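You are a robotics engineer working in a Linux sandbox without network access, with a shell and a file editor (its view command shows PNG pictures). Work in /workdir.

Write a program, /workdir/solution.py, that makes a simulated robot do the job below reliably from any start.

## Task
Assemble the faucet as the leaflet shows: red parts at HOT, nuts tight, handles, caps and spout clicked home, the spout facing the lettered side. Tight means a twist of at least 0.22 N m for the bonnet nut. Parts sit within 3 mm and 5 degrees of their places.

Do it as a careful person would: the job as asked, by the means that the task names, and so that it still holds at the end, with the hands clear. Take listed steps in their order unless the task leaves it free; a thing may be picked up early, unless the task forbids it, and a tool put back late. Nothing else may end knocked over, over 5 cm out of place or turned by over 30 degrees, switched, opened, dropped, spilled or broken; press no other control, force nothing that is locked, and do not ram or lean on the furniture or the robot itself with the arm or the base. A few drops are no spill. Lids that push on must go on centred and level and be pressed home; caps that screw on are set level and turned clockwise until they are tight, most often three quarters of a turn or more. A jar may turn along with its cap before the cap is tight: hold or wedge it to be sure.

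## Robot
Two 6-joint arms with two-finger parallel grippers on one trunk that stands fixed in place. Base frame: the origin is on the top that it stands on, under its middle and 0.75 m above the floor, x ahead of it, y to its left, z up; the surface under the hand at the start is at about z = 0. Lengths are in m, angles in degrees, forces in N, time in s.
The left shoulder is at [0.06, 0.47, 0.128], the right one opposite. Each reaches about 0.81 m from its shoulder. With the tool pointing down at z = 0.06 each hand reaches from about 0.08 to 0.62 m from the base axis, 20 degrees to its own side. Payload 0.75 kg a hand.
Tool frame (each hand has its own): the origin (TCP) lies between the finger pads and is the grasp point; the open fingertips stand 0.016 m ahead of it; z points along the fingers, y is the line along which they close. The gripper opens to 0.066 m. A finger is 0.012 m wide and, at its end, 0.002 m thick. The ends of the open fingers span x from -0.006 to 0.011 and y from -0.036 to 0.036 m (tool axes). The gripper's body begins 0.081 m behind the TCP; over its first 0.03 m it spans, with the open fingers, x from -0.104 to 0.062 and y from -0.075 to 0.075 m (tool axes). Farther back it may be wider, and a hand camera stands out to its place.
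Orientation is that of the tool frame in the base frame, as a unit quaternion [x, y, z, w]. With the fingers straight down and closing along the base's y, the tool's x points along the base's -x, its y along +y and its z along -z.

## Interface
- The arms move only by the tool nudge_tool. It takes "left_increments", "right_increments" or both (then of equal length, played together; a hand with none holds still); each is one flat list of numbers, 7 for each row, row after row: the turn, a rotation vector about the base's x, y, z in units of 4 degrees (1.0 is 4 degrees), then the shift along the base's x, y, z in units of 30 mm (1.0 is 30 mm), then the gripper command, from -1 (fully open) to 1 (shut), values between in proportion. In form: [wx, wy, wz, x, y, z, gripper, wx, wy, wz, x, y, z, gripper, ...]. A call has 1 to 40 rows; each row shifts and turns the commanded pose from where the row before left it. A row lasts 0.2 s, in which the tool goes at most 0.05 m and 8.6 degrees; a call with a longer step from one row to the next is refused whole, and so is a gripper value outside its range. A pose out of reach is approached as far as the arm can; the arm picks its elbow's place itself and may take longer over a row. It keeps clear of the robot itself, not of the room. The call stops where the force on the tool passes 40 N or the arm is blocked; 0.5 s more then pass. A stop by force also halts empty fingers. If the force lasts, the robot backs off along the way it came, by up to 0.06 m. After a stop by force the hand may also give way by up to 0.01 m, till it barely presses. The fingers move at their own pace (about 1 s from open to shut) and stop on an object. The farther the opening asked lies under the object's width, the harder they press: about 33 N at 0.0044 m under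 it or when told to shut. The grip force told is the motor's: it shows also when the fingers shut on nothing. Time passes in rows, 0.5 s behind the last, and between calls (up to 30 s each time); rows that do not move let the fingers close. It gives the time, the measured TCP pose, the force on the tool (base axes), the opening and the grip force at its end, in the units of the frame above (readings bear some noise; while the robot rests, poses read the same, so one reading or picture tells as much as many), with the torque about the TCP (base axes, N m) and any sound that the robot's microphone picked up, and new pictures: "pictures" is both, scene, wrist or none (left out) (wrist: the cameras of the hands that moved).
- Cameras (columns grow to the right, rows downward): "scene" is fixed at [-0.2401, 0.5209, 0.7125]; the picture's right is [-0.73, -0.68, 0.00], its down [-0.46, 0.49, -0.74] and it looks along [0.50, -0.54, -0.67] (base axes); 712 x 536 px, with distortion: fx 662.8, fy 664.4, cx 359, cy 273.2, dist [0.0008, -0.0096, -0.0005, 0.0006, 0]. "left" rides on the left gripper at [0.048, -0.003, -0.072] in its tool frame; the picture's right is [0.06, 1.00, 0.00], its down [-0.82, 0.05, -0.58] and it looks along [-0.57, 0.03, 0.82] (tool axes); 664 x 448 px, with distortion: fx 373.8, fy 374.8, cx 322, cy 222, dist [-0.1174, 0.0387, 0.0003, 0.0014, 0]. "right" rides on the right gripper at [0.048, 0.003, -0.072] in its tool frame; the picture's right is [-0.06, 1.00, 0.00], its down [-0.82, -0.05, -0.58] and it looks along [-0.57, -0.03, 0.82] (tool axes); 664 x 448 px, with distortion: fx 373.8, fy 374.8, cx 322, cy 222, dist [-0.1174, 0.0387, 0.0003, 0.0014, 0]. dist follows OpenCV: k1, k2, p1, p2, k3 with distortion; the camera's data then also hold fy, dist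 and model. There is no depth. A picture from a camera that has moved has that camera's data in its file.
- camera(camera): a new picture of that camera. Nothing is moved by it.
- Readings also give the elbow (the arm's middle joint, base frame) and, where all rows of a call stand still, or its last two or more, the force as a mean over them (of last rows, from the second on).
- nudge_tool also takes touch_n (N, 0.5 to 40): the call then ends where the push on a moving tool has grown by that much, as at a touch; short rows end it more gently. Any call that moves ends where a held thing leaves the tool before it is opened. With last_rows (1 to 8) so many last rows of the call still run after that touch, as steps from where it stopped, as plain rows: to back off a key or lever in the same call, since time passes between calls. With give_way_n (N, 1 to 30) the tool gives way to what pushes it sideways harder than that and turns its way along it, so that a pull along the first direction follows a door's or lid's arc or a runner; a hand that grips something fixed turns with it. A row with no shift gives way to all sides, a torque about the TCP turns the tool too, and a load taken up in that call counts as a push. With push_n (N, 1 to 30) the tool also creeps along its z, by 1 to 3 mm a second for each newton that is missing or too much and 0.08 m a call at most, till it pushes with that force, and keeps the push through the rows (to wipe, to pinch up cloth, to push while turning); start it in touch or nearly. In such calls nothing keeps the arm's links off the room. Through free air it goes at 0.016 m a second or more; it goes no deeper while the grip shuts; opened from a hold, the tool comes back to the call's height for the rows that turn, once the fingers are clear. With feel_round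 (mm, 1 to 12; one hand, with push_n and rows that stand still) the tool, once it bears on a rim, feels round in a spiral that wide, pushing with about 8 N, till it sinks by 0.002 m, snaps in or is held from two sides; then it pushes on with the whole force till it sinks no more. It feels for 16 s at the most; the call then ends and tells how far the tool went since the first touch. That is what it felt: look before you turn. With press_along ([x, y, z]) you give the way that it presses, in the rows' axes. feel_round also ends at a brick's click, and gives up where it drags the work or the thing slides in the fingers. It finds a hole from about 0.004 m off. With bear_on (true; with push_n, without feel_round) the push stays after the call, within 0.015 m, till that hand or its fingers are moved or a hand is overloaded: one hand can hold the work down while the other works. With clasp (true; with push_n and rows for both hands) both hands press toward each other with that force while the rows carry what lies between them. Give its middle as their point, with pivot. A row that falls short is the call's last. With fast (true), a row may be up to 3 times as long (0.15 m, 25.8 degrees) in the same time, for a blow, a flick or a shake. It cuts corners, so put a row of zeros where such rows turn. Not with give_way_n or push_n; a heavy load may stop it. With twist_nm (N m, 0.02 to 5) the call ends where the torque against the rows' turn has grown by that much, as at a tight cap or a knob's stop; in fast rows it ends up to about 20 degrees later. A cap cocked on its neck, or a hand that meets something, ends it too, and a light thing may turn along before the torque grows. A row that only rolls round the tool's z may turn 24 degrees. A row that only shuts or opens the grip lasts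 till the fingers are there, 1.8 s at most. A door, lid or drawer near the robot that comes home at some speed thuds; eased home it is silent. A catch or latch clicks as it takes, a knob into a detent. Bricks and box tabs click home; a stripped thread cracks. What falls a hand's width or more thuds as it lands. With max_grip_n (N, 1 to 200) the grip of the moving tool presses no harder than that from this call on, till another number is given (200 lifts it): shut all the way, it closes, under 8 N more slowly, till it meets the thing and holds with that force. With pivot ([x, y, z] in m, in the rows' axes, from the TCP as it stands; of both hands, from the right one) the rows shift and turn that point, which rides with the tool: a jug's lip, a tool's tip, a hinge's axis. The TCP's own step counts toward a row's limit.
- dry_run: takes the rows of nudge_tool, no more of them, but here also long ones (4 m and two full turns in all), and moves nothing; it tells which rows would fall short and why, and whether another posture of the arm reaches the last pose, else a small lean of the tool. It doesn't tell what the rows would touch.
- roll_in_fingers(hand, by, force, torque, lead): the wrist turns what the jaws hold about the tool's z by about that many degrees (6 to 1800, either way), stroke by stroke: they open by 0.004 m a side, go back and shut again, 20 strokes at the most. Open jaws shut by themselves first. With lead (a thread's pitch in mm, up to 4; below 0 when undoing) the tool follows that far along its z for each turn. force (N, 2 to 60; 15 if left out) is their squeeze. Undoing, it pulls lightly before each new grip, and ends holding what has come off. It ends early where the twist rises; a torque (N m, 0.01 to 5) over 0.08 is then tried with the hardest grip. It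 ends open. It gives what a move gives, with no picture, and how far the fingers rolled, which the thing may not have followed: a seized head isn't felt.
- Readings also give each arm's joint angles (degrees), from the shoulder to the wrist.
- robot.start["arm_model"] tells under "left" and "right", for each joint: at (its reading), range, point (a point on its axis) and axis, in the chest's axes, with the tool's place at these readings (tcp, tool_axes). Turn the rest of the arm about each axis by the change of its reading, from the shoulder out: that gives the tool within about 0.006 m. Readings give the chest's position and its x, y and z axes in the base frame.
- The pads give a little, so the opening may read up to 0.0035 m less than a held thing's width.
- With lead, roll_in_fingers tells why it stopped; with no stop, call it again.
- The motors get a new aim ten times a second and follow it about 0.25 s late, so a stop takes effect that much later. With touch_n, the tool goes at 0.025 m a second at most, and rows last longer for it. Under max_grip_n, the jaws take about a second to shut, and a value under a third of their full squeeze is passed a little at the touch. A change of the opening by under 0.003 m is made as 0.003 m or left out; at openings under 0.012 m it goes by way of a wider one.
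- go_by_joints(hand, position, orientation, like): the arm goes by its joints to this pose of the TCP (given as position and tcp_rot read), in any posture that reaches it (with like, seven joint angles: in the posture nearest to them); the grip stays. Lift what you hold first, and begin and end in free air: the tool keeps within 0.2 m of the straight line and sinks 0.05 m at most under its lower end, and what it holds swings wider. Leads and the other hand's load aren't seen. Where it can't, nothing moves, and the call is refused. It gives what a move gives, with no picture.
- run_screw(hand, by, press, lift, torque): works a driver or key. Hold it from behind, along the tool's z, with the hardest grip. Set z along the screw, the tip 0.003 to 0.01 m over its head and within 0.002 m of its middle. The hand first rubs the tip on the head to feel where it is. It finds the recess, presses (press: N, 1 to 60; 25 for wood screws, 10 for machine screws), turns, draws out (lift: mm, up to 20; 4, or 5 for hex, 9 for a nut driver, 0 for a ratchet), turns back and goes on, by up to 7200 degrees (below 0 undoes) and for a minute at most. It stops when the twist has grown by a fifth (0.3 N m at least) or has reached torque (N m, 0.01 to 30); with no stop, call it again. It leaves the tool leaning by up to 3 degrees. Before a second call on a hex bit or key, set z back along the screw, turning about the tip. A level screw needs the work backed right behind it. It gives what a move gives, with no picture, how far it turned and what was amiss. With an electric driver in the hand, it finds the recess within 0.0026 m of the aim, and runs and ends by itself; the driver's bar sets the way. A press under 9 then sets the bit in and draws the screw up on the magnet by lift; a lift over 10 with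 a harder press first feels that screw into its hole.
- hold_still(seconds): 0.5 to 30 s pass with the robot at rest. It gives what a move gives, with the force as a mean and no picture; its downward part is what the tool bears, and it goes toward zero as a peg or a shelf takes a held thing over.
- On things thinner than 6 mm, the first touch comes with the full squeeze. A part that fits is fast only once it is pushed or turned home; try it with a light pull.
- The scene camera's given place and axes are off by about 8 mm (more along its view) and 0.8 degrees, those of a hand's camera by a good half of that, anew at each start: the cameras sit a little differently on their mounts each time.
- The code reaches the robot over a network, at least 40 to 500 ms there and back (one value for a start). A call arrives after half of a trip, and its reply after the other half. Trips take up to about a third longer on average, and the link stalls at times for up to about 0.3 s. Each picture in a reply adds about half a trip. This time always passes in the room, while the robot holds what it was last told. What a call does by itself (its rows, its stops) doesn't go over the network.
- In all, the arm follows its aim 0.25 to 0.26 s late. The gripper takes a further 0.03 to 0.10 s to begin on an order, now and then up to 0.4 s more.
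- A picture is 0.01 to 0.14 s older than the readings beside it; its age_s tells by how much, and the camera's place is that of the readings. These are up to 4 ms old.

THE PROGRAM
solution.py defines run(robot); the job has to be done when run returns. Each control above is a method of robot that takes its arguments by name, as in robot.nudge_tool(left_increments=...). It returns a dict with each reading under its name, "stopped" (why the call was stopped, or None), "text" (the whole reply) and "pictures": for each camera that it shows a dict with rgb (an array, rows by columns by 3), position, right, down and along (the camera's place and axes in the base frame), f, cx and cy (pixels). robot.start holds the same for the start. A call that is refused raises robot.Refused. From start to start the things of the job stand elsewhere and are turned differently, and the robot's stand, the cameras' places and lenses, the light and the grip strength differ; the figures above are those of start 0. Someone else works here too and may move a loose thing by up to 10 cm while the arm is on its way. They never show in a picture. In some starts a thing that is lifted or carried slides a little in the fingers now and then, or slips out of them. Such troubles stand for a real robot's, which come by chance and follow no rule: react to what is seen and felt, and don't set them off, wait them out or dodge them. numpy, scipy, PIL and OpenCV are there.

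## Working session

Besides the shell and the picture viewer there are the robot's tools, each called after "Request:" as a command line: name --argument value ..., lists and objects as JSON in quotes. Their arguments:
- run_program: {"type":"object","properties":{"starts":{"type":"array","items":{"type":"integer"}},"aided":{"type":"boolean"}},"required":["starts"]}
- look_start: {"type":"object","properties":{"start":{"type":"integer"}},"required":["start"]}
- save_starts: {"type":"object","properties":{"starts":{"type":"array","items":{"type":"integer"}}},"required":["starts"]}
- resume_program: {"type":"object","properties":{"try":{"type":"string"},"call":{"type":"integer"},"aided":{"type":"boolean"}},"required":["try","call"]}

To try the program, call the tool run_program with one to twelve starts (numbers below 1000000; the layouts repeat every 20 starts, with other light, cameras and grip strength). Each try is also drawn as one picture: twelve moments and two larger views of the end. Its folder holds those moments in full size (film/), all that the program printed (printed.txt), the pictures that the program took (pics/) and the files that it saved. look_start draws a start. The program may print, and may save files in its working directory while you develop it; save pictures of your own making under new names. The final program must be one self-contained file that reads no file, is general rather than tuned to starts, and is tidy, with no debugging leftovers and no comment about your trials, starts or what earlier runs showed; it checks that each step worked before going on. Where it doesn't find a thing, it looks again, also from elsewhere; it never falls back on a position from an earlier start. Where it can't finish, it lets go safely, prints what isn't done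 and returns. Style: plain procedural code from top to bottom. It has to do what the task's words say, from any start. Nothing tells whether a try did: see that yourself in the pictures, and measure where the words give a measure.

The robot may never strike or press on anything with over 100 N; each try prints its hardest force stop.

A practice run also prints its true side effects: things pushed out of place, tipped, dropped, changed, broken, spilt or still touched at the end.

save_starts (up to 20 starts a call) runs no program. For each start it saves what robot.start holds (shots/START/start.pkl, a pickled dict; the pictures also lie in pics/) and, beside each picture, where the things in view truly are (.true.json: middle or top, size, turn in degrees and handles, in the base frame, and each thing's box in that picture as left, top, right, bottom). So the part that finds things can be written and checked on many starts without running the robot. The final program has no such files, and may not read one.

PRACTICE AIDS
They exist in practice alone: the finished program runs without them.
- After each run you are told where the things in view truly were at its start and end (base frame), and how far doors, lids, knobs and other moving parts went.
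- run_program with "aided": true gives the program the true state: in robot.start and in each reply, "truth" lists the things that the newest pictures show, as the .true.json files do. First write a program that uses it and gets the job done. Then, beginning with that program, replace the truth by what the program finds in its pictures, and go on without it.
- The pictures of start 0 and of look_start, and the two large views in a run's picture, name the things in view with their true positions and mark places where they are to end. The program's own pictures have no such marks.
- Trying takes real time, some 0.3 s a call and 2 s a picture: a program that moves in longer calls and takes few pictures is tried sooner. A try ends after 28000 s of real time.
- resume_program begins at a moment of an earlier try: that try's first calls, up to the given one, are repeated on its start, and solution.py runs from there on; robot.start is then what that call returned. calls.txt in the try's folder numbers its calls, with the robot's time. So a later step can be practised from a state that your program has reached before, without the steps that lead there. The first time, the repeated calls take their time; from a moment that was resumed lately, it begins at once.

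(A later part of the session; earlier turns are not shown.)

```bash
cd /workdir; cat src/65_plan.py src/70_grasp.py
```

```text
# ---------------------------------------------------------------- planning how to take a part and where to put it

PINCH = np.array([2.0, 0.0, 11.0]) * MM  # the point between the fingertips that meets the part's axis
HOLD = {"valve": (29.5, 13.4), "nut": (8.0, 37.4), "bell": (13.0, 47.0), "sleeve": (12.0, 40.4),
        "handle": (18.5, 20.4), "cap": (7.0, 20.5), "spout": (125.0, 16.0)}  # mm up the axis where it is held, its width there
SEAT = {"valve": 56.0, "nut": 65.0, "bell": 56.5, "sleeve": 56.5, "handle": 96.0, "cap": 118.5, "spout": 60.0}  # mm, of the foot
LEAN = {"valve": 30, "nut": 20, "bell": 30, "sleeve": 30, "handle": 20, "cap": 25, "spout": 56}  # of the tool at mounting
TIPPED = {"valve": 10, "nut": 15, "bell": 10, "sleeve": 10, "handle": 5, "cap": 15, "spout": 0}  # degrees from which it still settles
REGRASP = 7.0  # the cost of putting a part down and taking it again


def turns(kind):
    """The turns about its axis that leave a part looking the same."""
    step = {"handle": 90, "spout": 360}.get(kind, 15)
    return np.array([pose([0, 0, 0], spin(UP, yaw)) for yaw in range(0, 360, step)])


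def grasps(kind):
    """Tool poses in the part's frame; the grasps of one row hold it in the same way."""
    height = HOLD[kind][0]
    holds = [(height, 45 if kind == "handle" else 0, pitch) for pitch in range(-180, 180, 5)]
    if kind == "spout":
        holds = [(z, yaw, pitch) for z in (height, 117) for yaw in (0, 180) for pitch in range(-20, 21, 5)]
        holds += [(z, yaw, pitch) for z in (70, 105) for yaw in range(0, 360, 15) for pitch in range(-90, 91, 10)]
    tools = np.array([pose(z * MM * UP, facing(yaw, pitch)) @ pose(-PINCH) for z, yaw, pitch in holds])
    return turns(kind)[None] @ tools[:, None]


def standoff(kind):
    """How far the hand keeps off before a grasp, and lifts after it."""
    return 0.033 if kind == "spout" else 0.05


def opening_for(kind):
    return min(OPEN, (HOLD[kind][1] + 20) * MM)


def strain(hand, poses):
    """How awkward each tool pose is for the arm; infinite where it cannot take it."""
    q, possible, elbow, wrist = postures(hand, poses)
    shoulder = S.arm[hand].points[1]
    tilt = np.degrees(np.arccos(np.clip(-poses[:, 2, 2], -1, 1)))
    cost = (np.maximum(np.linalg.norm(wrist - shoulder, axis=1) - 0.47, 0) / 0.04) ** 2 + (tilt / 25) ** 2
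    cost += (q[:, 3] / 1.2) ** 2 + (np.maximum(0.7 - q[:, 4], 0) / 0.2) ** 2 + (q[:, 5] / 2.4) ** 4
    cost += np.maximum(2 - np.minimum(q - LIMITS[:, 0], LIMITS[:, 1] - q).min(1) / 0.04, 0) ** 2
    return np.where(possible & (tilt < 57) & (SIDE[hand] * (elbow[:, 1] - shoulder[1]) < 0.075), cost, np.inf), elbow, wrist


def grasp_costs(hand, part, T, tools):
    """The cost of each tool pose for taking or leaving the part when it is at T, with the ways there and away."""
    flat = tools.reshape(-1, 4, 4)
    stops = [flat, flat @ pose(-standoff(part.kind) * UP), pose(standoff(part.kind) * UP) @ flat]
    cost = np.mean([strain(hand, poses)[0] for poses in stops], 0)
    for other, failed in S.spoilt:
        apart = (flat - failed)[:, :3] / [0.4, 0.4, 0.4, 0.03]
        cost += 4 * (other == hand) * np.exp(-(apart ** 2).sum((1, 2)))
    live = np.isfinite(cost)
    solids = obstacles(without=[part])
    if part.kind == "spout":
        line = apply(T, spout_line())
        solids = np.r_[solids, [rod(a, b, 9 * MM) for a, b in zip(line[2:], line[3:])], part_solids(new_part("spout", T))[:1]]
    solids = solids[[gaps(one[None], np.array([[*T[:3, 3], 0.0]]))[0] < 0.3 for one in solids]]
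    own = hand_balls(opening_for(part.kind))
    own[-len(PALM_BALLS):, 3] += 0.005
    for poses in stops * bool(live.any()):
        elbow, wrist = strain(hand, poses[live])[1:]
        centres = np.concatenate([own[:, :3] @ poses[live, :3, :3].transpose(0, 2, 1) + poses[live, None, :3, 3],
                                  (0.7 * wrist + 0.3 * elbow)[:, None]], 1)
        balls = np.c_[centres.reshape(-1, 3), np.tile([*own[:, 3], 0.05], len(centres))]
        room = gaps(solids, balls).reshape(len(centres), -1).min(1)
        floor = np.minimum(gaps(S.boards, balls), balls[:, 2] - balls[:, 3]).reshape(len(centres), -1).min(1)
        cost[live] += (np.maximum(0.012 - room, 0) / 0.006) ** 2 + (np.maximum(0.003 - floor, 0) / 0.002) ** 2
        cost[live] += np.where((room < 0.002) | (floor < -0.001), np.inf, 0)
    return cost.reshape(tools.shape[:-2])


def seat_pose(kind, boss):
    """Where a part belongs; the spout's arc points to the lettered side."""
    return S.body @ pose(BOSS[boss] * [1, 1, 0] + SEAT[kind] * MM * UP, spin(UP, 180))


def spots(part, count):
    """Level, free places that both arms reach, the best first and well apart."""
    x, y = np.mgrid[0.12:0.48:0.012, -0.36:0.36:0.012]
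    points = np.c_[x.ravel(), y.ravel(), np.zeros(x.size)]
    foot = STACKS[part.kind][0][0] * MM + 0.008
    room = gaps(obstacles(without=[part]), np.c_[points + 0.02 * UP, np.full(x.size, foot)])
    edge = board_gap(points)
    points[:, 2] = 2 * BOARD[2] * (edge < 0)
    leans = np.array([pose(0.04 * UP, facing(yaw, pitch)) for yaw in range(-90, 91, 45) for pitch in (-25, -12, 0, 12, 25)])
    tools = (np.array([pose(point) for point in points])[:, None] @ leans).reshape(-1, 4, 4)
    costs = [np.minimum(strain(hand, tools)[0].reshape(len(points), -1).min(1), 15) for hand in HANDS]
    cost = sum(costs) + (np.maximum(0.05 - room, 0) / 0.02) ** 2
    chosen = []
    for k in np.argsort(cost):
        if room[k] > 0.006 and abs(edge[k]) > foot and all(np.linalg.norm(points[k] - other) > 0.033 for other in chosen):
            chosen.append(points[k])
    return chosen[:count]


def roomy_spots(part, count):
    """Level places with room all round, where the part can lie and be taken from any side."""
    x, y = np.mgrid[0.15:0.45:0.02, -0.5:0.5:0.02]
    points = np.c_[x.ravel(), y.ravel(), np.zeros(x.size)]
    room = gaps(obstacles(without=[part]), np.c_[points + 0.02 * UP, np.zeros(x.size)])
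    edge = board_gap(points)
    points[:, 2] = 2 * BOARD[2] * (edge < 0)
    span = np.hypot(points[:, 0] - 0.06, np.abs(points[:, 1]) - 0.47)
    cost = np.abs(span - 0.38) - 2 * np.minimum(room, 0.1) + 0.3 * np.linalg.norm(points - middle(part), axis=1)
    chosen = []
    for k in np.argsort(cost):
        if room[k] > 0.04 and abs(edge[k]) > 0.035 and all(np.linalg.norm(points[k] - other) > 0.06 for other in chosen):
            chosen.append(points[k])
    return chosen[:count]


def lying(part):
    """Poses in which the part could be laid on its side."""
    poses = []
    for point in roomy_spots(part, 3):
        for yaw in range(0, 360, 45):
            R = spin(UP, yaw) @ spin([1, 0, 0], 90)
            T = pose(point - R[:, 2] * MIDDLE[part.kind] * MM, R)
            poses.append(shifted(T, (point[2] - lowest(part.kind, T)) * UP))
    return poses


def rests(part):
    """Poses in which the part could be put down on the way; the spout stands only in its boss."""
    toppled = part.pose[2, 2] < 0.7
    if part.kind == "spout":
        poses = [seat_pose("spout", "middle") @ pose(0.003 * UP, spin(UP, yaw)) for yaw in range(0, 360, 20)]
    else:
        poses = [pose(point, spin(UP, yaw)) for point in spots(part, 12) + roomy_spots(part, 3 * toppled)
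                 for yaw in ((0, 30, 60) if part.kind == "handle" else (0,))]
    if part.pose[2, 2] < -0.7:
        poses += [pose(point + STACKS[part.kind][-1][2] * MM * UP, facing(0)) for point in roomy_spots(part, 3)]
    return poses + (lying(part) if toppled else [])


def tippings(kind):
    """The tilts at which a part may be let go on the table, each with its cost."""
    return [(tilt, (tilt / 7) ** 2) for tilt in range(-TIPPED[kind], TIPPED[kind] + 1, 5)]


def plan(part, boss):
    """The next move for a part: the hand, its grasp in the part's frame and where to put it (None: on the boss)."""
    tools = grasps(part.kind)
    upright = -tools[:, 0, 2, 2] > np.cos(np.radians(LEAN[part.kind] + 0.1))

    def costs(T):
        return np.array([grasp_costs(hand, part, T, T @ tools) for hand in HANDS])

    first, last = costs(grounded(part)), np.where(upright, 2 * costs(seat_pose(part.kind, boss)).min(2), np.inf)
    stops = [] if (first.min(2) + last).min() < last.min() + REGRASP else rests(part)
    taking = np.array([costs(T).min(2) for T in stops] + [last])
    leaving = np.min([np.roll(taking, tilt // 5, 2) + cost for tilt, cost in tippings(part.kind)], 0)
    leaving[-1], ahead = last, np.r_[np.full(len(stops), np.inf), 0.0]
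    for _ in range(3):
        ahead[:-1] = REGRASP + ((taking[:-1, None] + leaving[None]).min((2, 3)) + ahead).min(1)
    total = first.min(2) + leaving + ahead[:, None, None]
    stop, k, row = np.unravel_index(total.argmin(), total.shape)
    if not np.isfinite(total.min()):
        return None
    return SimpleNamespace(hand=HANDS[k], grasp=tools[row, first[k, row].argmin()], stop=(stops + [None])[stop], cost=total.min())


# ---------------------------------------------------------------- taking parts and putting them down

def backed(T, distance):
    """Tool pose T drawn back along the fingers."""
    return T @ pose(-distance * UP)


def tool_yaw(T):
    return heading(np.cross(T[:3, 1], UP))


def other_hand(hand):
    return HANDS[1 - HANDS.index(hand)]


def name_of(part):
    return " ".join(filter(None, (part.colour, part.kind)))


def forget(part):
    """Strike a part from the known ones, so that it is looked for again."""
    S.parts = [other for other in S.parts if other is not part]
    S.last_seen = middle(part)


def alike(kind, T, model):
    """Of the poses in which the part looks as it does at T, the one turned most like the model."""
    if kind in ("handle", "spout"):
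        return max(T @ turns(kind), key=lambda other: other[:3, 0] @ model[:3, 0])
    return pose(T[:3, 3], swing(model[:3, 2], T[:3, 2]) @ model[:3, :3])


def refit(part, views):
    """Correct a loose part's pose from fresh views, or strike it from the known ones if it is not there."""
    poses = [part.pose]
    if part.kind == "cap":
        poses.append(part.pose @ pose(2 * MIDDLE["cap"] * MM * UP, spin([1, 0, 0], 180)))
    ranked = scan(views, lambda eye: part_edges(part.kind, part.colour, eye), poses, square_grid(0.012, 0.002), 4)
    found = best_fit(part.kind, part.colour, [T for _, T in ranked], views, (14, 9, 6, 4, 3, 3))
    say("refit", name_of(part), round(found.share, 2), dpose(part.pose, found.pose), "tilt", round(angle(found.pose[:3, 2], UP)), pose_truth(found))  #dev
    for view in views: shot("refit", view, [outline(view, part.kind, part.colour, found.pose)])  #dev
    if found.share < SURE[part.kind]:
        forget(part)
        S.phantoms.append(part)
        raise Trouble("the %s is not where it was" % name_of(part))
    part.pose = alike(part.kind, found.pose, part.pose)


def see_held(hand, view):
    """Measure how the held part sits in the fingers; it may have slid along the pads."""
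    arm = S.arm[hand]
    inner = SimpleNamespace(**vars(view))
    inner.camera = camera_mount(hand)
    kind, colour = arm.held.kind, arm.held.colour
    hinge = pose(apply(arm.grip, MIDDLE[kind] * MM * UP) if kind != "spout" else PINCH)
    firm = new_part(kind, arm.grip, colour)
    firm.share = fit_part(firm, [inner], (12, 8, 5, 3, 3), [2 * MM, 0.3 * MM, 0.6 * MM, 0.02, 0.03, 0.05])
    firm.evidence += 0.2 * abs(firm.evidence) + 6
    poses = [hinge @ pose([0, 0, z], spin([0, 1, 0], tilt)) @ inverse(hinge) @ arm.grip
             for z in (-0.003, 0, 0.003, 0.006, 0.009) for tilt in (-24, -12, 0, 12, 24)]
    fits = [firm]
    for _, T in scan([inner], lambda eye: part_edges(kind, colour, eye), poses, np.outer(np.arange(-4, 5), [1.5 * MM, 0, 0]), 4)[:3]:
        fits.append(new_part(kind, T, colour))
        fits[-1].share = fit_part(fits[-1], [inner], (12, 8, 5, 3, 3), [4 * MM, 0.3 * MM, 4 * MM, 0.02, 0.2, 0.1])
    best = max(fits, key=lambda fit: fit.evidence)
    say("held", round(best.share, 2), "firm" if best is firm else "LOOSE", dpose(arm.grip, best.pose), [round(f.evidence) for f in fits], ft(hand), held_truth(hand, best.pose))  #dev
    shot("held", view, [outline(view, kind, colour, view.tool @ best.pose)])  #dev
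    if abs(arm.width - HOLD[kind][1] * MM) > 0.005 or best.share < 0.6 * SURE[kind]:
        raise Trouble("the %s does not sit right in the fingers" % name_of(arm.held))
    arm.grip = best.pose


def approach(part, move):
    """Bring the open hand before the part and see it from there; whether the planned grasp still suits."""
    hand, T = move.hand, grounded(part) @ move.grasp
    S.attempt = [(hand, T)]
    park(other_hand(hand))
    S.arm[hand].opening = opening_for(part.kind)
    views = [look_at(hand, apply(T, PINCH), tool_yaw(T), 0.2 + 0.08 * (part.kind == "spout"), turns=(70, -70, 45, -45, 100, -100))]
    travel(hand, backed(T, standoff(part.kind)))
    views = [view for view in views if view is not None] + [look(hand)]
    refit(part, views)
    fit_part(part, views[-1:], (5, 3, 3), [3 * MM, 3 * MM, 1 * MM, 1e-3, 1e-3, 0.03 if part.kind == "handle" else 1e-3])
    change = difference(T, part.pose @ move.grasp)
    return np.linalg.norm(change[:3]) < 0.01 and np.linalg.norm(change[3:]) < np.radians(8)


def take(part, move):
    """Close the fingers on the part, lift it and see how it sits."""
    hand, arm = move.hand, S.arm[move.hand]
    T = part.pose @ move.grasp
    glide(hand, backed(T, 0.025))
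    settle(hand, backed(T, 0.025), 1.5 * MM, 4 * MM)
    glide(hand, backed(T, 0.002), 0.008)
    settle(hand, T, 1 * MM, 1 * MM, tries=6)
    say("at grasp", err(hand, T), ft(hand))  #dev
    if np.linalg.norm(tool_pose(hand)[:3, 3] - T[:3, 3]) > 0.004:
        raise Trouble("the fingers do not get round the %s" % name_of(part))
    set_fingers(hand, 0)
    say("shut", err(hand, T), ft(hand))  #dev
    if abs(arm.width - HOLD[part.kind][1] * MM) > 0.005:
        set_fingers(hand, opening_for(part.kind))
        forget(part)
        S.phantoms.append(part)
        raise Trouble("the fingers missed the %s" % name_of(part))
    grip = inverse(tool_pose(hand)) @ part.pose
    R = swing(grip[:3, 2], grip[:3, 2] * [1, 0, 1]) @ grip[:3, :3]
    centre = apply(move.grasp, PINCH)
    arm.grip = pose(apply(grip, centre) * [1, 0, 1] - R @ centre, R)
    arm.held, part.hand, part.boss = part, hand, None
    glide(hand, shifted(T, standoff(part.kind) * UP))
    see_held(hand, look(hand))


def draw_back(hand):
    """Move the empty fingers away from what is between them."""
    T = tool_pose(hand)
    for goal in (backed(T, 0.045), shifted(T, 0.045 * UP), backed(T, 0.025), shifted(T, 0.025 * UP)):
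        if posture(hand, goal) is not None:
            glide(hand, goal)
            return


def let_go(hand):
    """Open the fingers where they are and draw them back."""
    arm = S.arm[hand]
    part, arm.held = arm.held, None
    part.pose, part.hand = tool_pose(hand) @ arm.grip, None
    relax(hand)
    set_fingers(hand, max(opening_for(part.kind), min(OPEN, arm.width + 0.012)))
    draw_back(hand)


def best_turn(hand, places, tilts=((0, 0.0),)):
    """Of these places, the poses that look like them and their tilts, the one in which the arm best leaves its part."""
    arm = S.arm[hand]
    rocks = np.array([pose(PINCH, spin([0, 1, 0], tilt)) @ pose(-PINCH) for tilt, _ in tilts])
    tools = np.array([(T @ turns(arm.held.kind) @ inverse(arm.grip))[:, None] @ rocks for T in places])
    costs = np.array([grasp_costs(hand, arm.held, T, poses) for T, poses in zip(places, tools)]) + [cost for _, cost in tilts]
    if not np.isfinite(costs.min()):
        raise Trouble("the %s arm cannot place the %s as it holds it" % (hand, name_of(arm.held)))
    S.attempt = [(hand, tools[np.unravel_index(costs.argmin(), costs.shape)])]
    return S.attempt[0][1] @ arm.grip


def set_down(hand, place, margin):
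    """Lower the held part onto the table from this far above its place, and let go."""
    arm = S.arm[hand]
    T = place @ inverse(arm.grip)
    travel(hand, shifted(T, standoff(arm.held.kind) * UP))
    glide(hand, shifted(T, margin * UP))
    settle(hand, shifted(T, margin * UP), 2 * MM, 3 * MM)
    glide(hand, shifted(T, -0.01 * UP), 0.003, contact=True, touch_n=4)
    say("down", err(hand, T), ft(hand))  #dev
    let_go(hand)


def put_down(hand, place):
    """Carry the held part to a place on the table and set it down there."""
    arm = S.arm[hand]
    part, tilts = arm.held, tippings(arm.held.kind)
    travel(hand, shifted(best_turn(hand, [place], tilts) @ inverse(arm.grip), standoff(part.kind) * UP))
    see_held(hand, look(hand))
    set_down(hand, best_turn(hand, [place], tilts), 0.011)
    part.pose = place
```

```bash
cd /workdir; cat src/50_paths.py src/55_calib.py src/45_parts.py
```

```text
# ---------------------------------------------------------------- clearance and routes

FINGER_BALLS = np.array([[-2, 1, 13, 3], [7, 1, 13, 3], [-3, 3, 4, 4], [3, 3, 4, 4], [9, 3, 4, 4], [-6, 6, -7, 7],
                         [11, 6, -7, 7], [-10, 11, -22, 10], [14, 11, -22, 10], [-13, 16, -40, 13],
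                         [16, 16, -40, 13], [1, 16, -58, 18]]) * MM  # x, y beyond the pad, z, radius
PALM_BALLS = np.array([[x, y, -82, 19] for x in (-13, 9) for y in (-61, -37, -12, 12, 37, 61)]
                      + [[x, y, z, 21] for x, z in ((-97, -112), (-75, -118)) for y in (-9, 9)]
                      + [[50, 0, -78, 15], [-45, 0, -115, 24], [-12, 0, -112, 28], [0, 0, -150, 40],
                         [0, 0, -195, 38]]) * MM


def solid(T, half, corner=0.0):
    """A box with these half sizes whose upright corners are rounded."""
    return np.r_[T[:3, :3].ravel(), T[:3, 3], half, corner]


def rod(a, b, radius):
    a, b = np.asarray(a, float), np.asarray(b, float)
    return solid(pose((a + b) / 2, swing(UP, b - a)), [radius, radius, np.linalg.norm(b - a) / 2], radius)


def gaps(solids, balls):
    """Distance of each ball from the nearest solid."""
    R, corner = solids[:, :9].reshape(-1, 3, 3), solids[:, 15]
    local = np.abs(balls[:, :3] @ R - solids[:, None, 9:12] @ R) - solids[:, None, 12:15]
    x, y, z = local[..., 0] + corner[:, None], local[..., 1] + corner[:, None], local[..., 2]
    flat = np.hypot(np.maximum(x, 0), np.maximum(y, 0)) + np.minimum(np.maximum(x, y), 0) - corner[:, None]
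    return (np.hypot(np.maximum(flat, 0), np.maximum(z, 0)) + np.minimum(np.maximum(flat, z), 0)).min(0) - balls[:, 3]


def part_solids(part):
    solids = [rod(*apply(part.pose, np.outer([low, high], UP) * MM), radius * MM) for radius, low, high in STACKS[part.kind]]
    if part.kind == "spout":
        line = apply(part.pose, spout_line())
        solids += [rod(a, b, 11 * MM) for a, b in zip(line, line[1:])]
    return solids


def part_balls(kind):
    if kind == "spout":
        line = spout_line()
        return np.array([[*p, 0.015] for a, b in zip(line, line[1:]) for p in np.linspace(a, b, 5)])
    return np.array([[0, 0, (low + high) / 2, np.hypot(radius, (high - low) / 2)] for radius, low, high in STACKS[kind]]) * MM


def obstacles(hand=None, without=()):
    """Solids for all that stands on the table, and for the other arm if a hand is named."""
    solids = [solid(S.body @ pose(BLOCK[2] / 2 * UP), BLOCK * [1, 1, 0.5]),
              solid(S.body @ pose(PLATE / 2 * UP), [0.029, 0.132, PLATE / 2], 0.027),
              rod([0, 0, 0], [0, 0, 0.09], 0.05), rod([0, 0, 0], [0, 0, 0.6], 0.03)]
    solids += [rod(*apply(S.body, [mouth * [1, 1, 0], mouth]), 0.0145) for mouth in BOSS.values()]
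    for name, arm in S.arm.items():
        foot = arm.points[0] * [1, 1, 0]
        solids += [rod(foot, foot + 0.02 * UP, 0.105), rod(foot, foot + 0.15 * UP, 0.1)]
        if hand not in (None, name):
            T, joints, _ = forward(name, arm.q + arm.error[:6])
            solids += [rod(joints[1], joints[2], 0.05), rod(joints[2], joints[4], 0.05),
                       solid(T @ pose([-0.025, 0, -0.11]), [0.095, 0.08, 0.13], 0.04)]
    for part in S.parts:
        if part.hand is None and not any(part is other for other in without):
            solids += part_solids(part)
    return np.array(solids + S.scenery)


def hand_balls(opening):
    fingers = FINGER_BALLS + [0, opening / 2, 0, 0]
    return np.r_[fingers, fingers * [1, -1, 1, 1], PALM_BALLS]


def moved_balls(T, balls):
    return np.c_[apply(T, balls[:, :3]), balls[:, 3]]


def elbow_room(hand, q):
    """How much farther the elbow may lean out behind its shoulder, where a wall may be."""
    arm = S.arm[hand]
    return 0.075 - SIDE[hand] * (forward(hand, q)[1][2, 1] - arm.points[1, 1])


def clearance(hand, path, solids):
    """The least distance of the arm, and of what it holds, from the solids and the table along a path."""
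    arm = S.arm[hand]
    own = hand_balls(max(arm.width, 0.0))
    if arm.held is not None:
        own = np.r_[own, moved_balls(arm.grip, part_balls(arm.held.kind))]
    least = np.inf
    for q in path:
        T, joints, _ = forward(hand, q + arm.error[:6])
        balls = np.r_[moved_balls(T, own), np.c_[np.linspace(joints[2], joints[4], 7), [0.045] * 7]]
        least = min(least, gaps(solids, balls).min(), (balls[:, 2] - balls[:, 3]).min() - 0.008, elbow_room(hand, q) + 0.02)
    return least


def raised(hand, q, height):
    """Joint readings with the tool lifted to this height, drawn in as far as the reach requires."""
    T = tool_pose(hand, q)
    if height < T[2, 3] + 0.01:
        return q
    T = shifted(T, (height - T[2, 3]) * UP)
    out = T[:3, 3] - 0.2 * T[:3, 2] - S.arm[hand].points[1]
    excess = np.hypot(*out[:2]) - np.sqrt(max(0.585 ** 2 - out[2] ** 2, 0.01))
    high = posture(hand, shifted(T, -max(excess, 0.0) * unit(out * [1, 1, 0])))
    return q if high is None or np.abs(high - q).max() > np.pi / 2 else high


def route(hand, goal):
    """A path of joint readings to the goal that keeps clear of everything; None if there is none."""
    arm, solids = S.arm[hand], obstacles(hand)
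    wanted = min(0.025, clearance(hand, [arm.q, goal], solids) - 0.002)
    best, most = None, min(wanted, 0.006) - 1e-6
    far = np.linalg.norm(tool_pose(hand)[:2, 3] - tool_pose(hand, goal)[:2, 3]) > 0.09
    for height in (0.0, 0.1, 0.14, 0.18, 0.22, 0.26, 0.3)[int(far):]:
        first, last = raised(hand, arm.q, height), raised(hand, goal, height)
        for stops in ([first, last], [first, rest_posture(hand), last])[:1 + (height > 0.25)]:
            path = []
            for a, b in zip([arm.q] + stops, stops + [goal]):
                if np.abs(a - b).max() > 1e-6:
                    path += swept(hand, a, b) + [b]
            room = clearance(hand, path, solids)
            if room >= wanted:
                return path[:-1]
            if room > most:
                best, most = path[:-1], room
    return best


def travel(hand, T):
    """Bring the tool to T through free air."""
    goal = posture(hand, T)
    path = None if goal is None else route(hand, goal)
    if path is None:
        raise Trouble("the %s arm has no free way" % hand)
    if path:
        play(hand, path)


def rest_pose(hand):
    return pose([0.33, 0.35 * SIDE[hand], 0.3], facing(0))


def rest_posture(hand):
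    return posture(hand, rest_pose(hand))


def park(hand):
    if np.linalg.norm(tool_pose(hand)[:3, 3] - rest_pose(hand)[:3, 3]) > 0.04:
        travel(hand, rest_pose(hand))


def view_pose(hand, target, yaw, pitch, distance, off=20.0):
    """Tool pose from which the camera sees the target that far away, off degrees from the fingers' line."""
    R = facing(yaw, pitch)
    return pose(target - R @ (S.arm[hand].mount[:3, 3] + distance * spin([0, -1, 0], off)[:, 2]), R)


def free_posture(hand, T, solids, room=0.02):
    """Joint readings for T if the arm has that much room there, else None."""
    q = posture(hand, T)
    return q if q is not None and clearance(hand, [q], solids) >= room else None


def look_at(hand, target, yaw, distance, pitch=0.0, turns=(0, 25, -25, 50, -50)):
    """A picture of the target from about this direction; None if the arm has no room for one."""
    solids = obstacles(hand)
    for turn in turns:
        for lean in (0, 10, -10, 20, -20, 30, -30, 40):
            T = view_pose(hand, target, yaw + turn, pitch + lean, distance)
            goal = free_posture(hand, T, solids, 0.015)
            if goal is not None and route(hand, goal) is not None:
                travel(hand, T)
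                return look(hand)
    return None


# ---------------------------------------------------------------- getting to know the robot and the table

def calibrate():
    """Find the body and work out each arm's joint offsets and camera mount from views of it."""
    for hand in HANDS:
        park(hand)
    for hand in HANDS:
        calibrate_fingers(look(hand))
        for x, y in ((0.25, 0.07), (0.33, 0.07), (0.18, 0.07), (0.25, 0.2), (0.35, 0.2)):
            T = view_pose(hand, np.array([x, y * SIDE[hand], 0.04]), 0, 0, 0.29, 14)
            if posture(hand, T) is not None:
                travel(hand, T)
                if calibrate_body(look(hand)):
                    break
        else:
            raise Trouble("the %s camera does not find the faucet body" % hand)
        S.scenery = [solid(S.body @ pose([x, y, 0.1]), half) for x, y, half in (
            (0, 0.4, [0.4, 0.2, 0.1]), (0, -0.4, [0.4, 0.2, 0.1]), (0.38, 0, [0.2, 0.4, 0.17]))]
        for yaw, pitch, distance in ((-60, -15, 0.21), (-35, 15, 0.18), (35, 15, 0.18), (60, -15, 0.21), (-140, 0, 0.2)):
            for along, lean in ((0.07, 0), (0.1, 0), (0.1, 10), (0.1, -10)):
                T = view_pose(hand, apply(S.body, [-0.01, along * SIDE[hand], 0.05]), yaw * SIDE[hand], pitch + lean, distance)
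                if free_posture(hand, T, obstacles(hand), 0.01) is not None:
                    travel(hand, T)
                    calibrate_body(look(hand))
                    break
        park(hand)
    refine_calibration()


def begin(robot):
    S.robot = robot
    S.arm = {hand: load_arm(robot.start, hand) for hand in HANDS}
    S.calibration, S.body, S.body_seen = [], pose([0.3, 0, 0]), False
    S.shapes, S.last_seen, S.phantoms, S.spoilt, S.attempt = build_shapes(), None, [], [], []
    S.parts, S.scenery = [], [solid(pose([0.5, 0, 0.1]), [0.4, 0.7, 0.1])]
    take_readings(robot.start)


# ---------------------------------------------------------------- the parts

# A part's frame has its origin in the middle of its foot and z along its axis. Sizes are in mm.
TINT = {"red": (0, -0.95, -0.25), "blue": (0.1, 0, 1), "brass": (0, 0, -1), "chrome": ANY}
KNOB = [(4, 10), (3.7, 17), (6.1, 23.6), (5.9, 25.8), (2.9, 27.8)]
KNOB_HEIGHT = 12.3
SHAPES = {  # turned pieces: material, then (radius, height) from the foot up; a third number marks a crease
    "valve": [("paint", [(8.9, 0), (9.9, 0.9), (9.9, 21.8), (6.7, 21.8), (6.7, 35.8), (5.9, 36.6)]),
              ("brass", [(3.7, 36.6), (3.7, 53.1), (3.1, 53.8)])],
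    "nut": [("brass", [(18.7, 0), (18.7, 15.3), (18.2, 16, 1)])],
    "bell": [("chrome", [(24.6, 0), (24.5, 2), (23.6, 3.5), (23.4, 23), (22.2, 26.8), (12.9, 35, 1)])],
    "sleeve": [("chrome", [(21.2, 0), (21.4, 3, 1), (20.2, 4), (20.2, 23, 1), (19.5, 24)])],
    "handle": [("chrome", [(10, 0), (10.2, 20.4, 1)]), ("brass", [(4.7, 20.4), (4.7, 25.2), (4, 26)])],
    "cap": [("paint", [(10.3, 0), (10.2, 10.6), (7.9, 12.4), (4, 13.7)])],
    "spout": [("chrome", [(18, 21.5), (18, 27, 1), (14, 31, 1), (8, 31), (8, 131)])]}
HOLES = {"nut": [(7.3, 16), (14.5, 0)], "bell": [(7.5, 35), (22, 0)], "sleeve": [(14.3, 24), (14.5, 0)],
         "cap": [(5.6, 0)]}  # radius and height of the dark openings
STACKS = {"valve": [(10, 0, 22), (6.7, 22, 37), (4, 37, 54)], "nut": [(19, 0, 16)], "bell": [(24.5, 0, 35)],
          "sleeve": [(21, 0, 24)], "handle": [(28, 0, 18.5), (5, 18.5, 26)], "cap": [(10.5, 0, 14)], "spout": [(18, 0, 31)]}
SPOUT = [50.0, 131.0, 119.0, 8.0]
AERATOR = [(10.5, 103.5), (10.5, 119.5)]


def spout_line():
    bend, top, outlet, _ = SPOUT
    a = np.radians(np.arange(0, 181, 15))
    return np.r_[[[0, 0, 0]], np.c_[bend - bend * np.cos(a), 0 * a, top + bend * np.sin(a)], [[2 * bend, 0, outlet]]] * MM


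def new_part(kind, T, colour=None):
    return SimpleNamespace(kind=kind, colour=colour, pose=T, boss=None, hand=None, clicked=False)


def turned(T, material, profile, ends=True):
    """A solid of revolution about the z of pose T, with sample points on its rims and flanks."""
    rz = np.array([vertex[:2] for vertex in profile], float) * MM
    along = unit(np.diff(np.r_[[[0, rz[0, 1]]], rz, [[0, rz[-1, 1]]]], axis=0))
    normals = np.c_[along[:, 1], -along[:, 0]]
    rims, flanks = [np.zeros((0, 11))], [np.zeros((0, 5))]
    for i, (r, z) in enumerate(rz):
        (r1, z1), (r2, z2) = normals[i], normals[i + 1]
        if r1 * z2 - z1 * r2 > 0 and ends:
            a = np.linspace(0, 2 * np.pi, int(10 + 1.7 * r / MM), endpoint=False)
            rims.append(np.c_[np.cos(a), np.sin(a), np.tile([r, z, r1, z1, r2, z2, len(profile[i]) > 2, i, 0], (len(a), 1))])
        if i and z - rz[i - 1, 1] > 1.5 * MM:
            count = int(np.ceil(np.linalg.norm(rz[i] - rz[i - 1]) / (3.5 * MM)))
            share = (np.arange(count)[:, None] + 0.5) / count
            flanks.append(np.c_[rz[i - 1] + share * (rz[i] - rz[i - 1]), np.tile(normals[i], (count, 1)), i - 1 + share])
    return SimpleNamespace(pose=T, back=inverse(T), material=material, rz=rz,
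                           rims=np.concatenate(rims), flanks=np.concatenate(flanks))


def build_shapes():
    """The turned pieces of each kind of part."""
    shapes = {kind: [turned(np.eye(4), *piece) for piece in pieces] for kind, pieces in SHAPES.items()}
    for yaw in range(0, 360, 90):
        T = pose(KNOB_HEIGHT * MM * UP, spin(UP, yaw) @ spin([0, 1, 0], 90))
        shapes["handle"].append(turned(T, "chrome", KNOB))
    shapes["spout"].append(turned(pose([2 * SPOUT[0] * MM, 0, 0]), "chrome", AERATOR))
    line = spout_line()[1:]
    for a, b in zip(line, line[1:]):
        profile = [(SPOUT[3], 0), (SPOUT[3], np.linalg.norm(b - a) / MM)]
        shapes["spout"].append(turned(pose(a, swing(UP, b - a)), "chrome", profile, ends=False))
    return shapes


def piece_edges(piece, eye, colour):
    """Outline and creases of a turned piece as seen from the eye, all in the piece's frame."""
    c, s, r, z, r1, z1, r2, z2, crease = piece.rims.T[:9]
    out, up = c * eye[0] + s * eye[1] - r, eye[2] - z
    first, second = r1 * out + z1 * up > 0, r2 * out + z2 * up > 0
    rims = np.c_[r * c, r * s, z, -s, c, 0 * c, (r1 + r2) * c, (r1 + r2) * s, z1 + z2, np.outer(first != second, colour)]
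    edges = [rims[(first != second) | (first & (crease > 0))]]
    r, z, nr, nz = piece.flanks.T[:4]
    cosine = (r - nz * (eye[2] - z) / nr) / (np.hypot(eye[0], eye[1]) + 1e-9)
    r, z, nr, nz, cosine = (x[np.abs(cosine) < 0.95] for x in (r, z, nr, nz, cosine))
    for side in (1, -1):
        a = np.arctan2(eye[1], eye[0]) + side * np.arccos(cosine)
        c, s = np.cos(a), np.sin(a)
        edges.append(np.c_[r * c, r * s, z, -nz * c, -nz * s, nr, nr * c, nr * s, nz, np.tile(colour, (len(r), 1))])
    return np.concatenate(edges)


def part_edges(kind, colour, eye):
    """The edges of a part that show from the eye, both in the part's frame."""
    edges = []
    for piece in S.shapes[kind]:
        tint = TINT[colour if piece.material == "paint" else piece.material]
        edges.append(carried(piece.pose, piece_edges(piece, apply(piece.back, eye), tint)))
    for radius, height in HOLES.get(kind, []):
        if unit(eye - height * MM * UP)[2] * (1 if height else -1) > 0.2:
            edges.append(ring_edge(height * MM * UP, radius * MM, int(10 + 1.7 * radius), (0.8, 0, 0)))
    edges = np.concatenate(edges)
    rays = edges[:, None, :3] + unit(eye - edges[:, :3])[:, None] * (np.geomspace(1.5, 45, 14) * MM)[:, None]
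    hidden = np.zeros(len(edges), bool)
    for piece in S.shapes[kind][:6]:
        x, y, z = apply(piece.back, rays).T
        hidden |= (np.hypot(x, y) < np.interp(z, piece.rz[:, 1], piece.rz[:, 0], 0, 0) - 0.3 * MM).any(0)
    return edges[~hidden]


def match_part(view, part, reach):
    """The part's edges found in the view, with their points in the part's frame."""
    back = inverse(part.pose)
    edges = part_edges(part.kind, part.colour, apply(back, view.camera[:3, 3]))
    match = match_edges(view, carried(part.pose, edges), reach)
    match.points = apply(back, match.points)
    return match


def fit_part(part, views, reaches, doubt):
    """Move the part onto its edges in the views; doubt is how far it may shift and turn, in base axes."""
    start, stiffness = part.pose, np.asarray(doubt, float) ** -2
    for reach in reaches:
        matches = [match_part(view, part, reach) for view in views]
        for _ in range(3):
            H, g = np.diag(stiffness), stiffness * difference(start, part.pose)
            good = 0
            for view, match in zip(views, matches):
                points = apply(part.pose, match.points)
                r, d, w = misfit(view, match, points, max(0.7, reach / 4))
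                J = np.c_[d, np.cross(points - part.pose[:3, 3], d)]
                H, g, good = H + 0.3 * J.T * w @ J, g + 0.3 * J.T * w @ r, good + (match.weight * (np.abs(r) < 1)).sum()
            part.pose = nudged(part.pose, -np.linalg.solve(H, g))
    tried = sum(match.tried for match in matches)
    part.evidence, part.tried = good - 0.35 * tried, tried
    return good / max(tried, 1)
```

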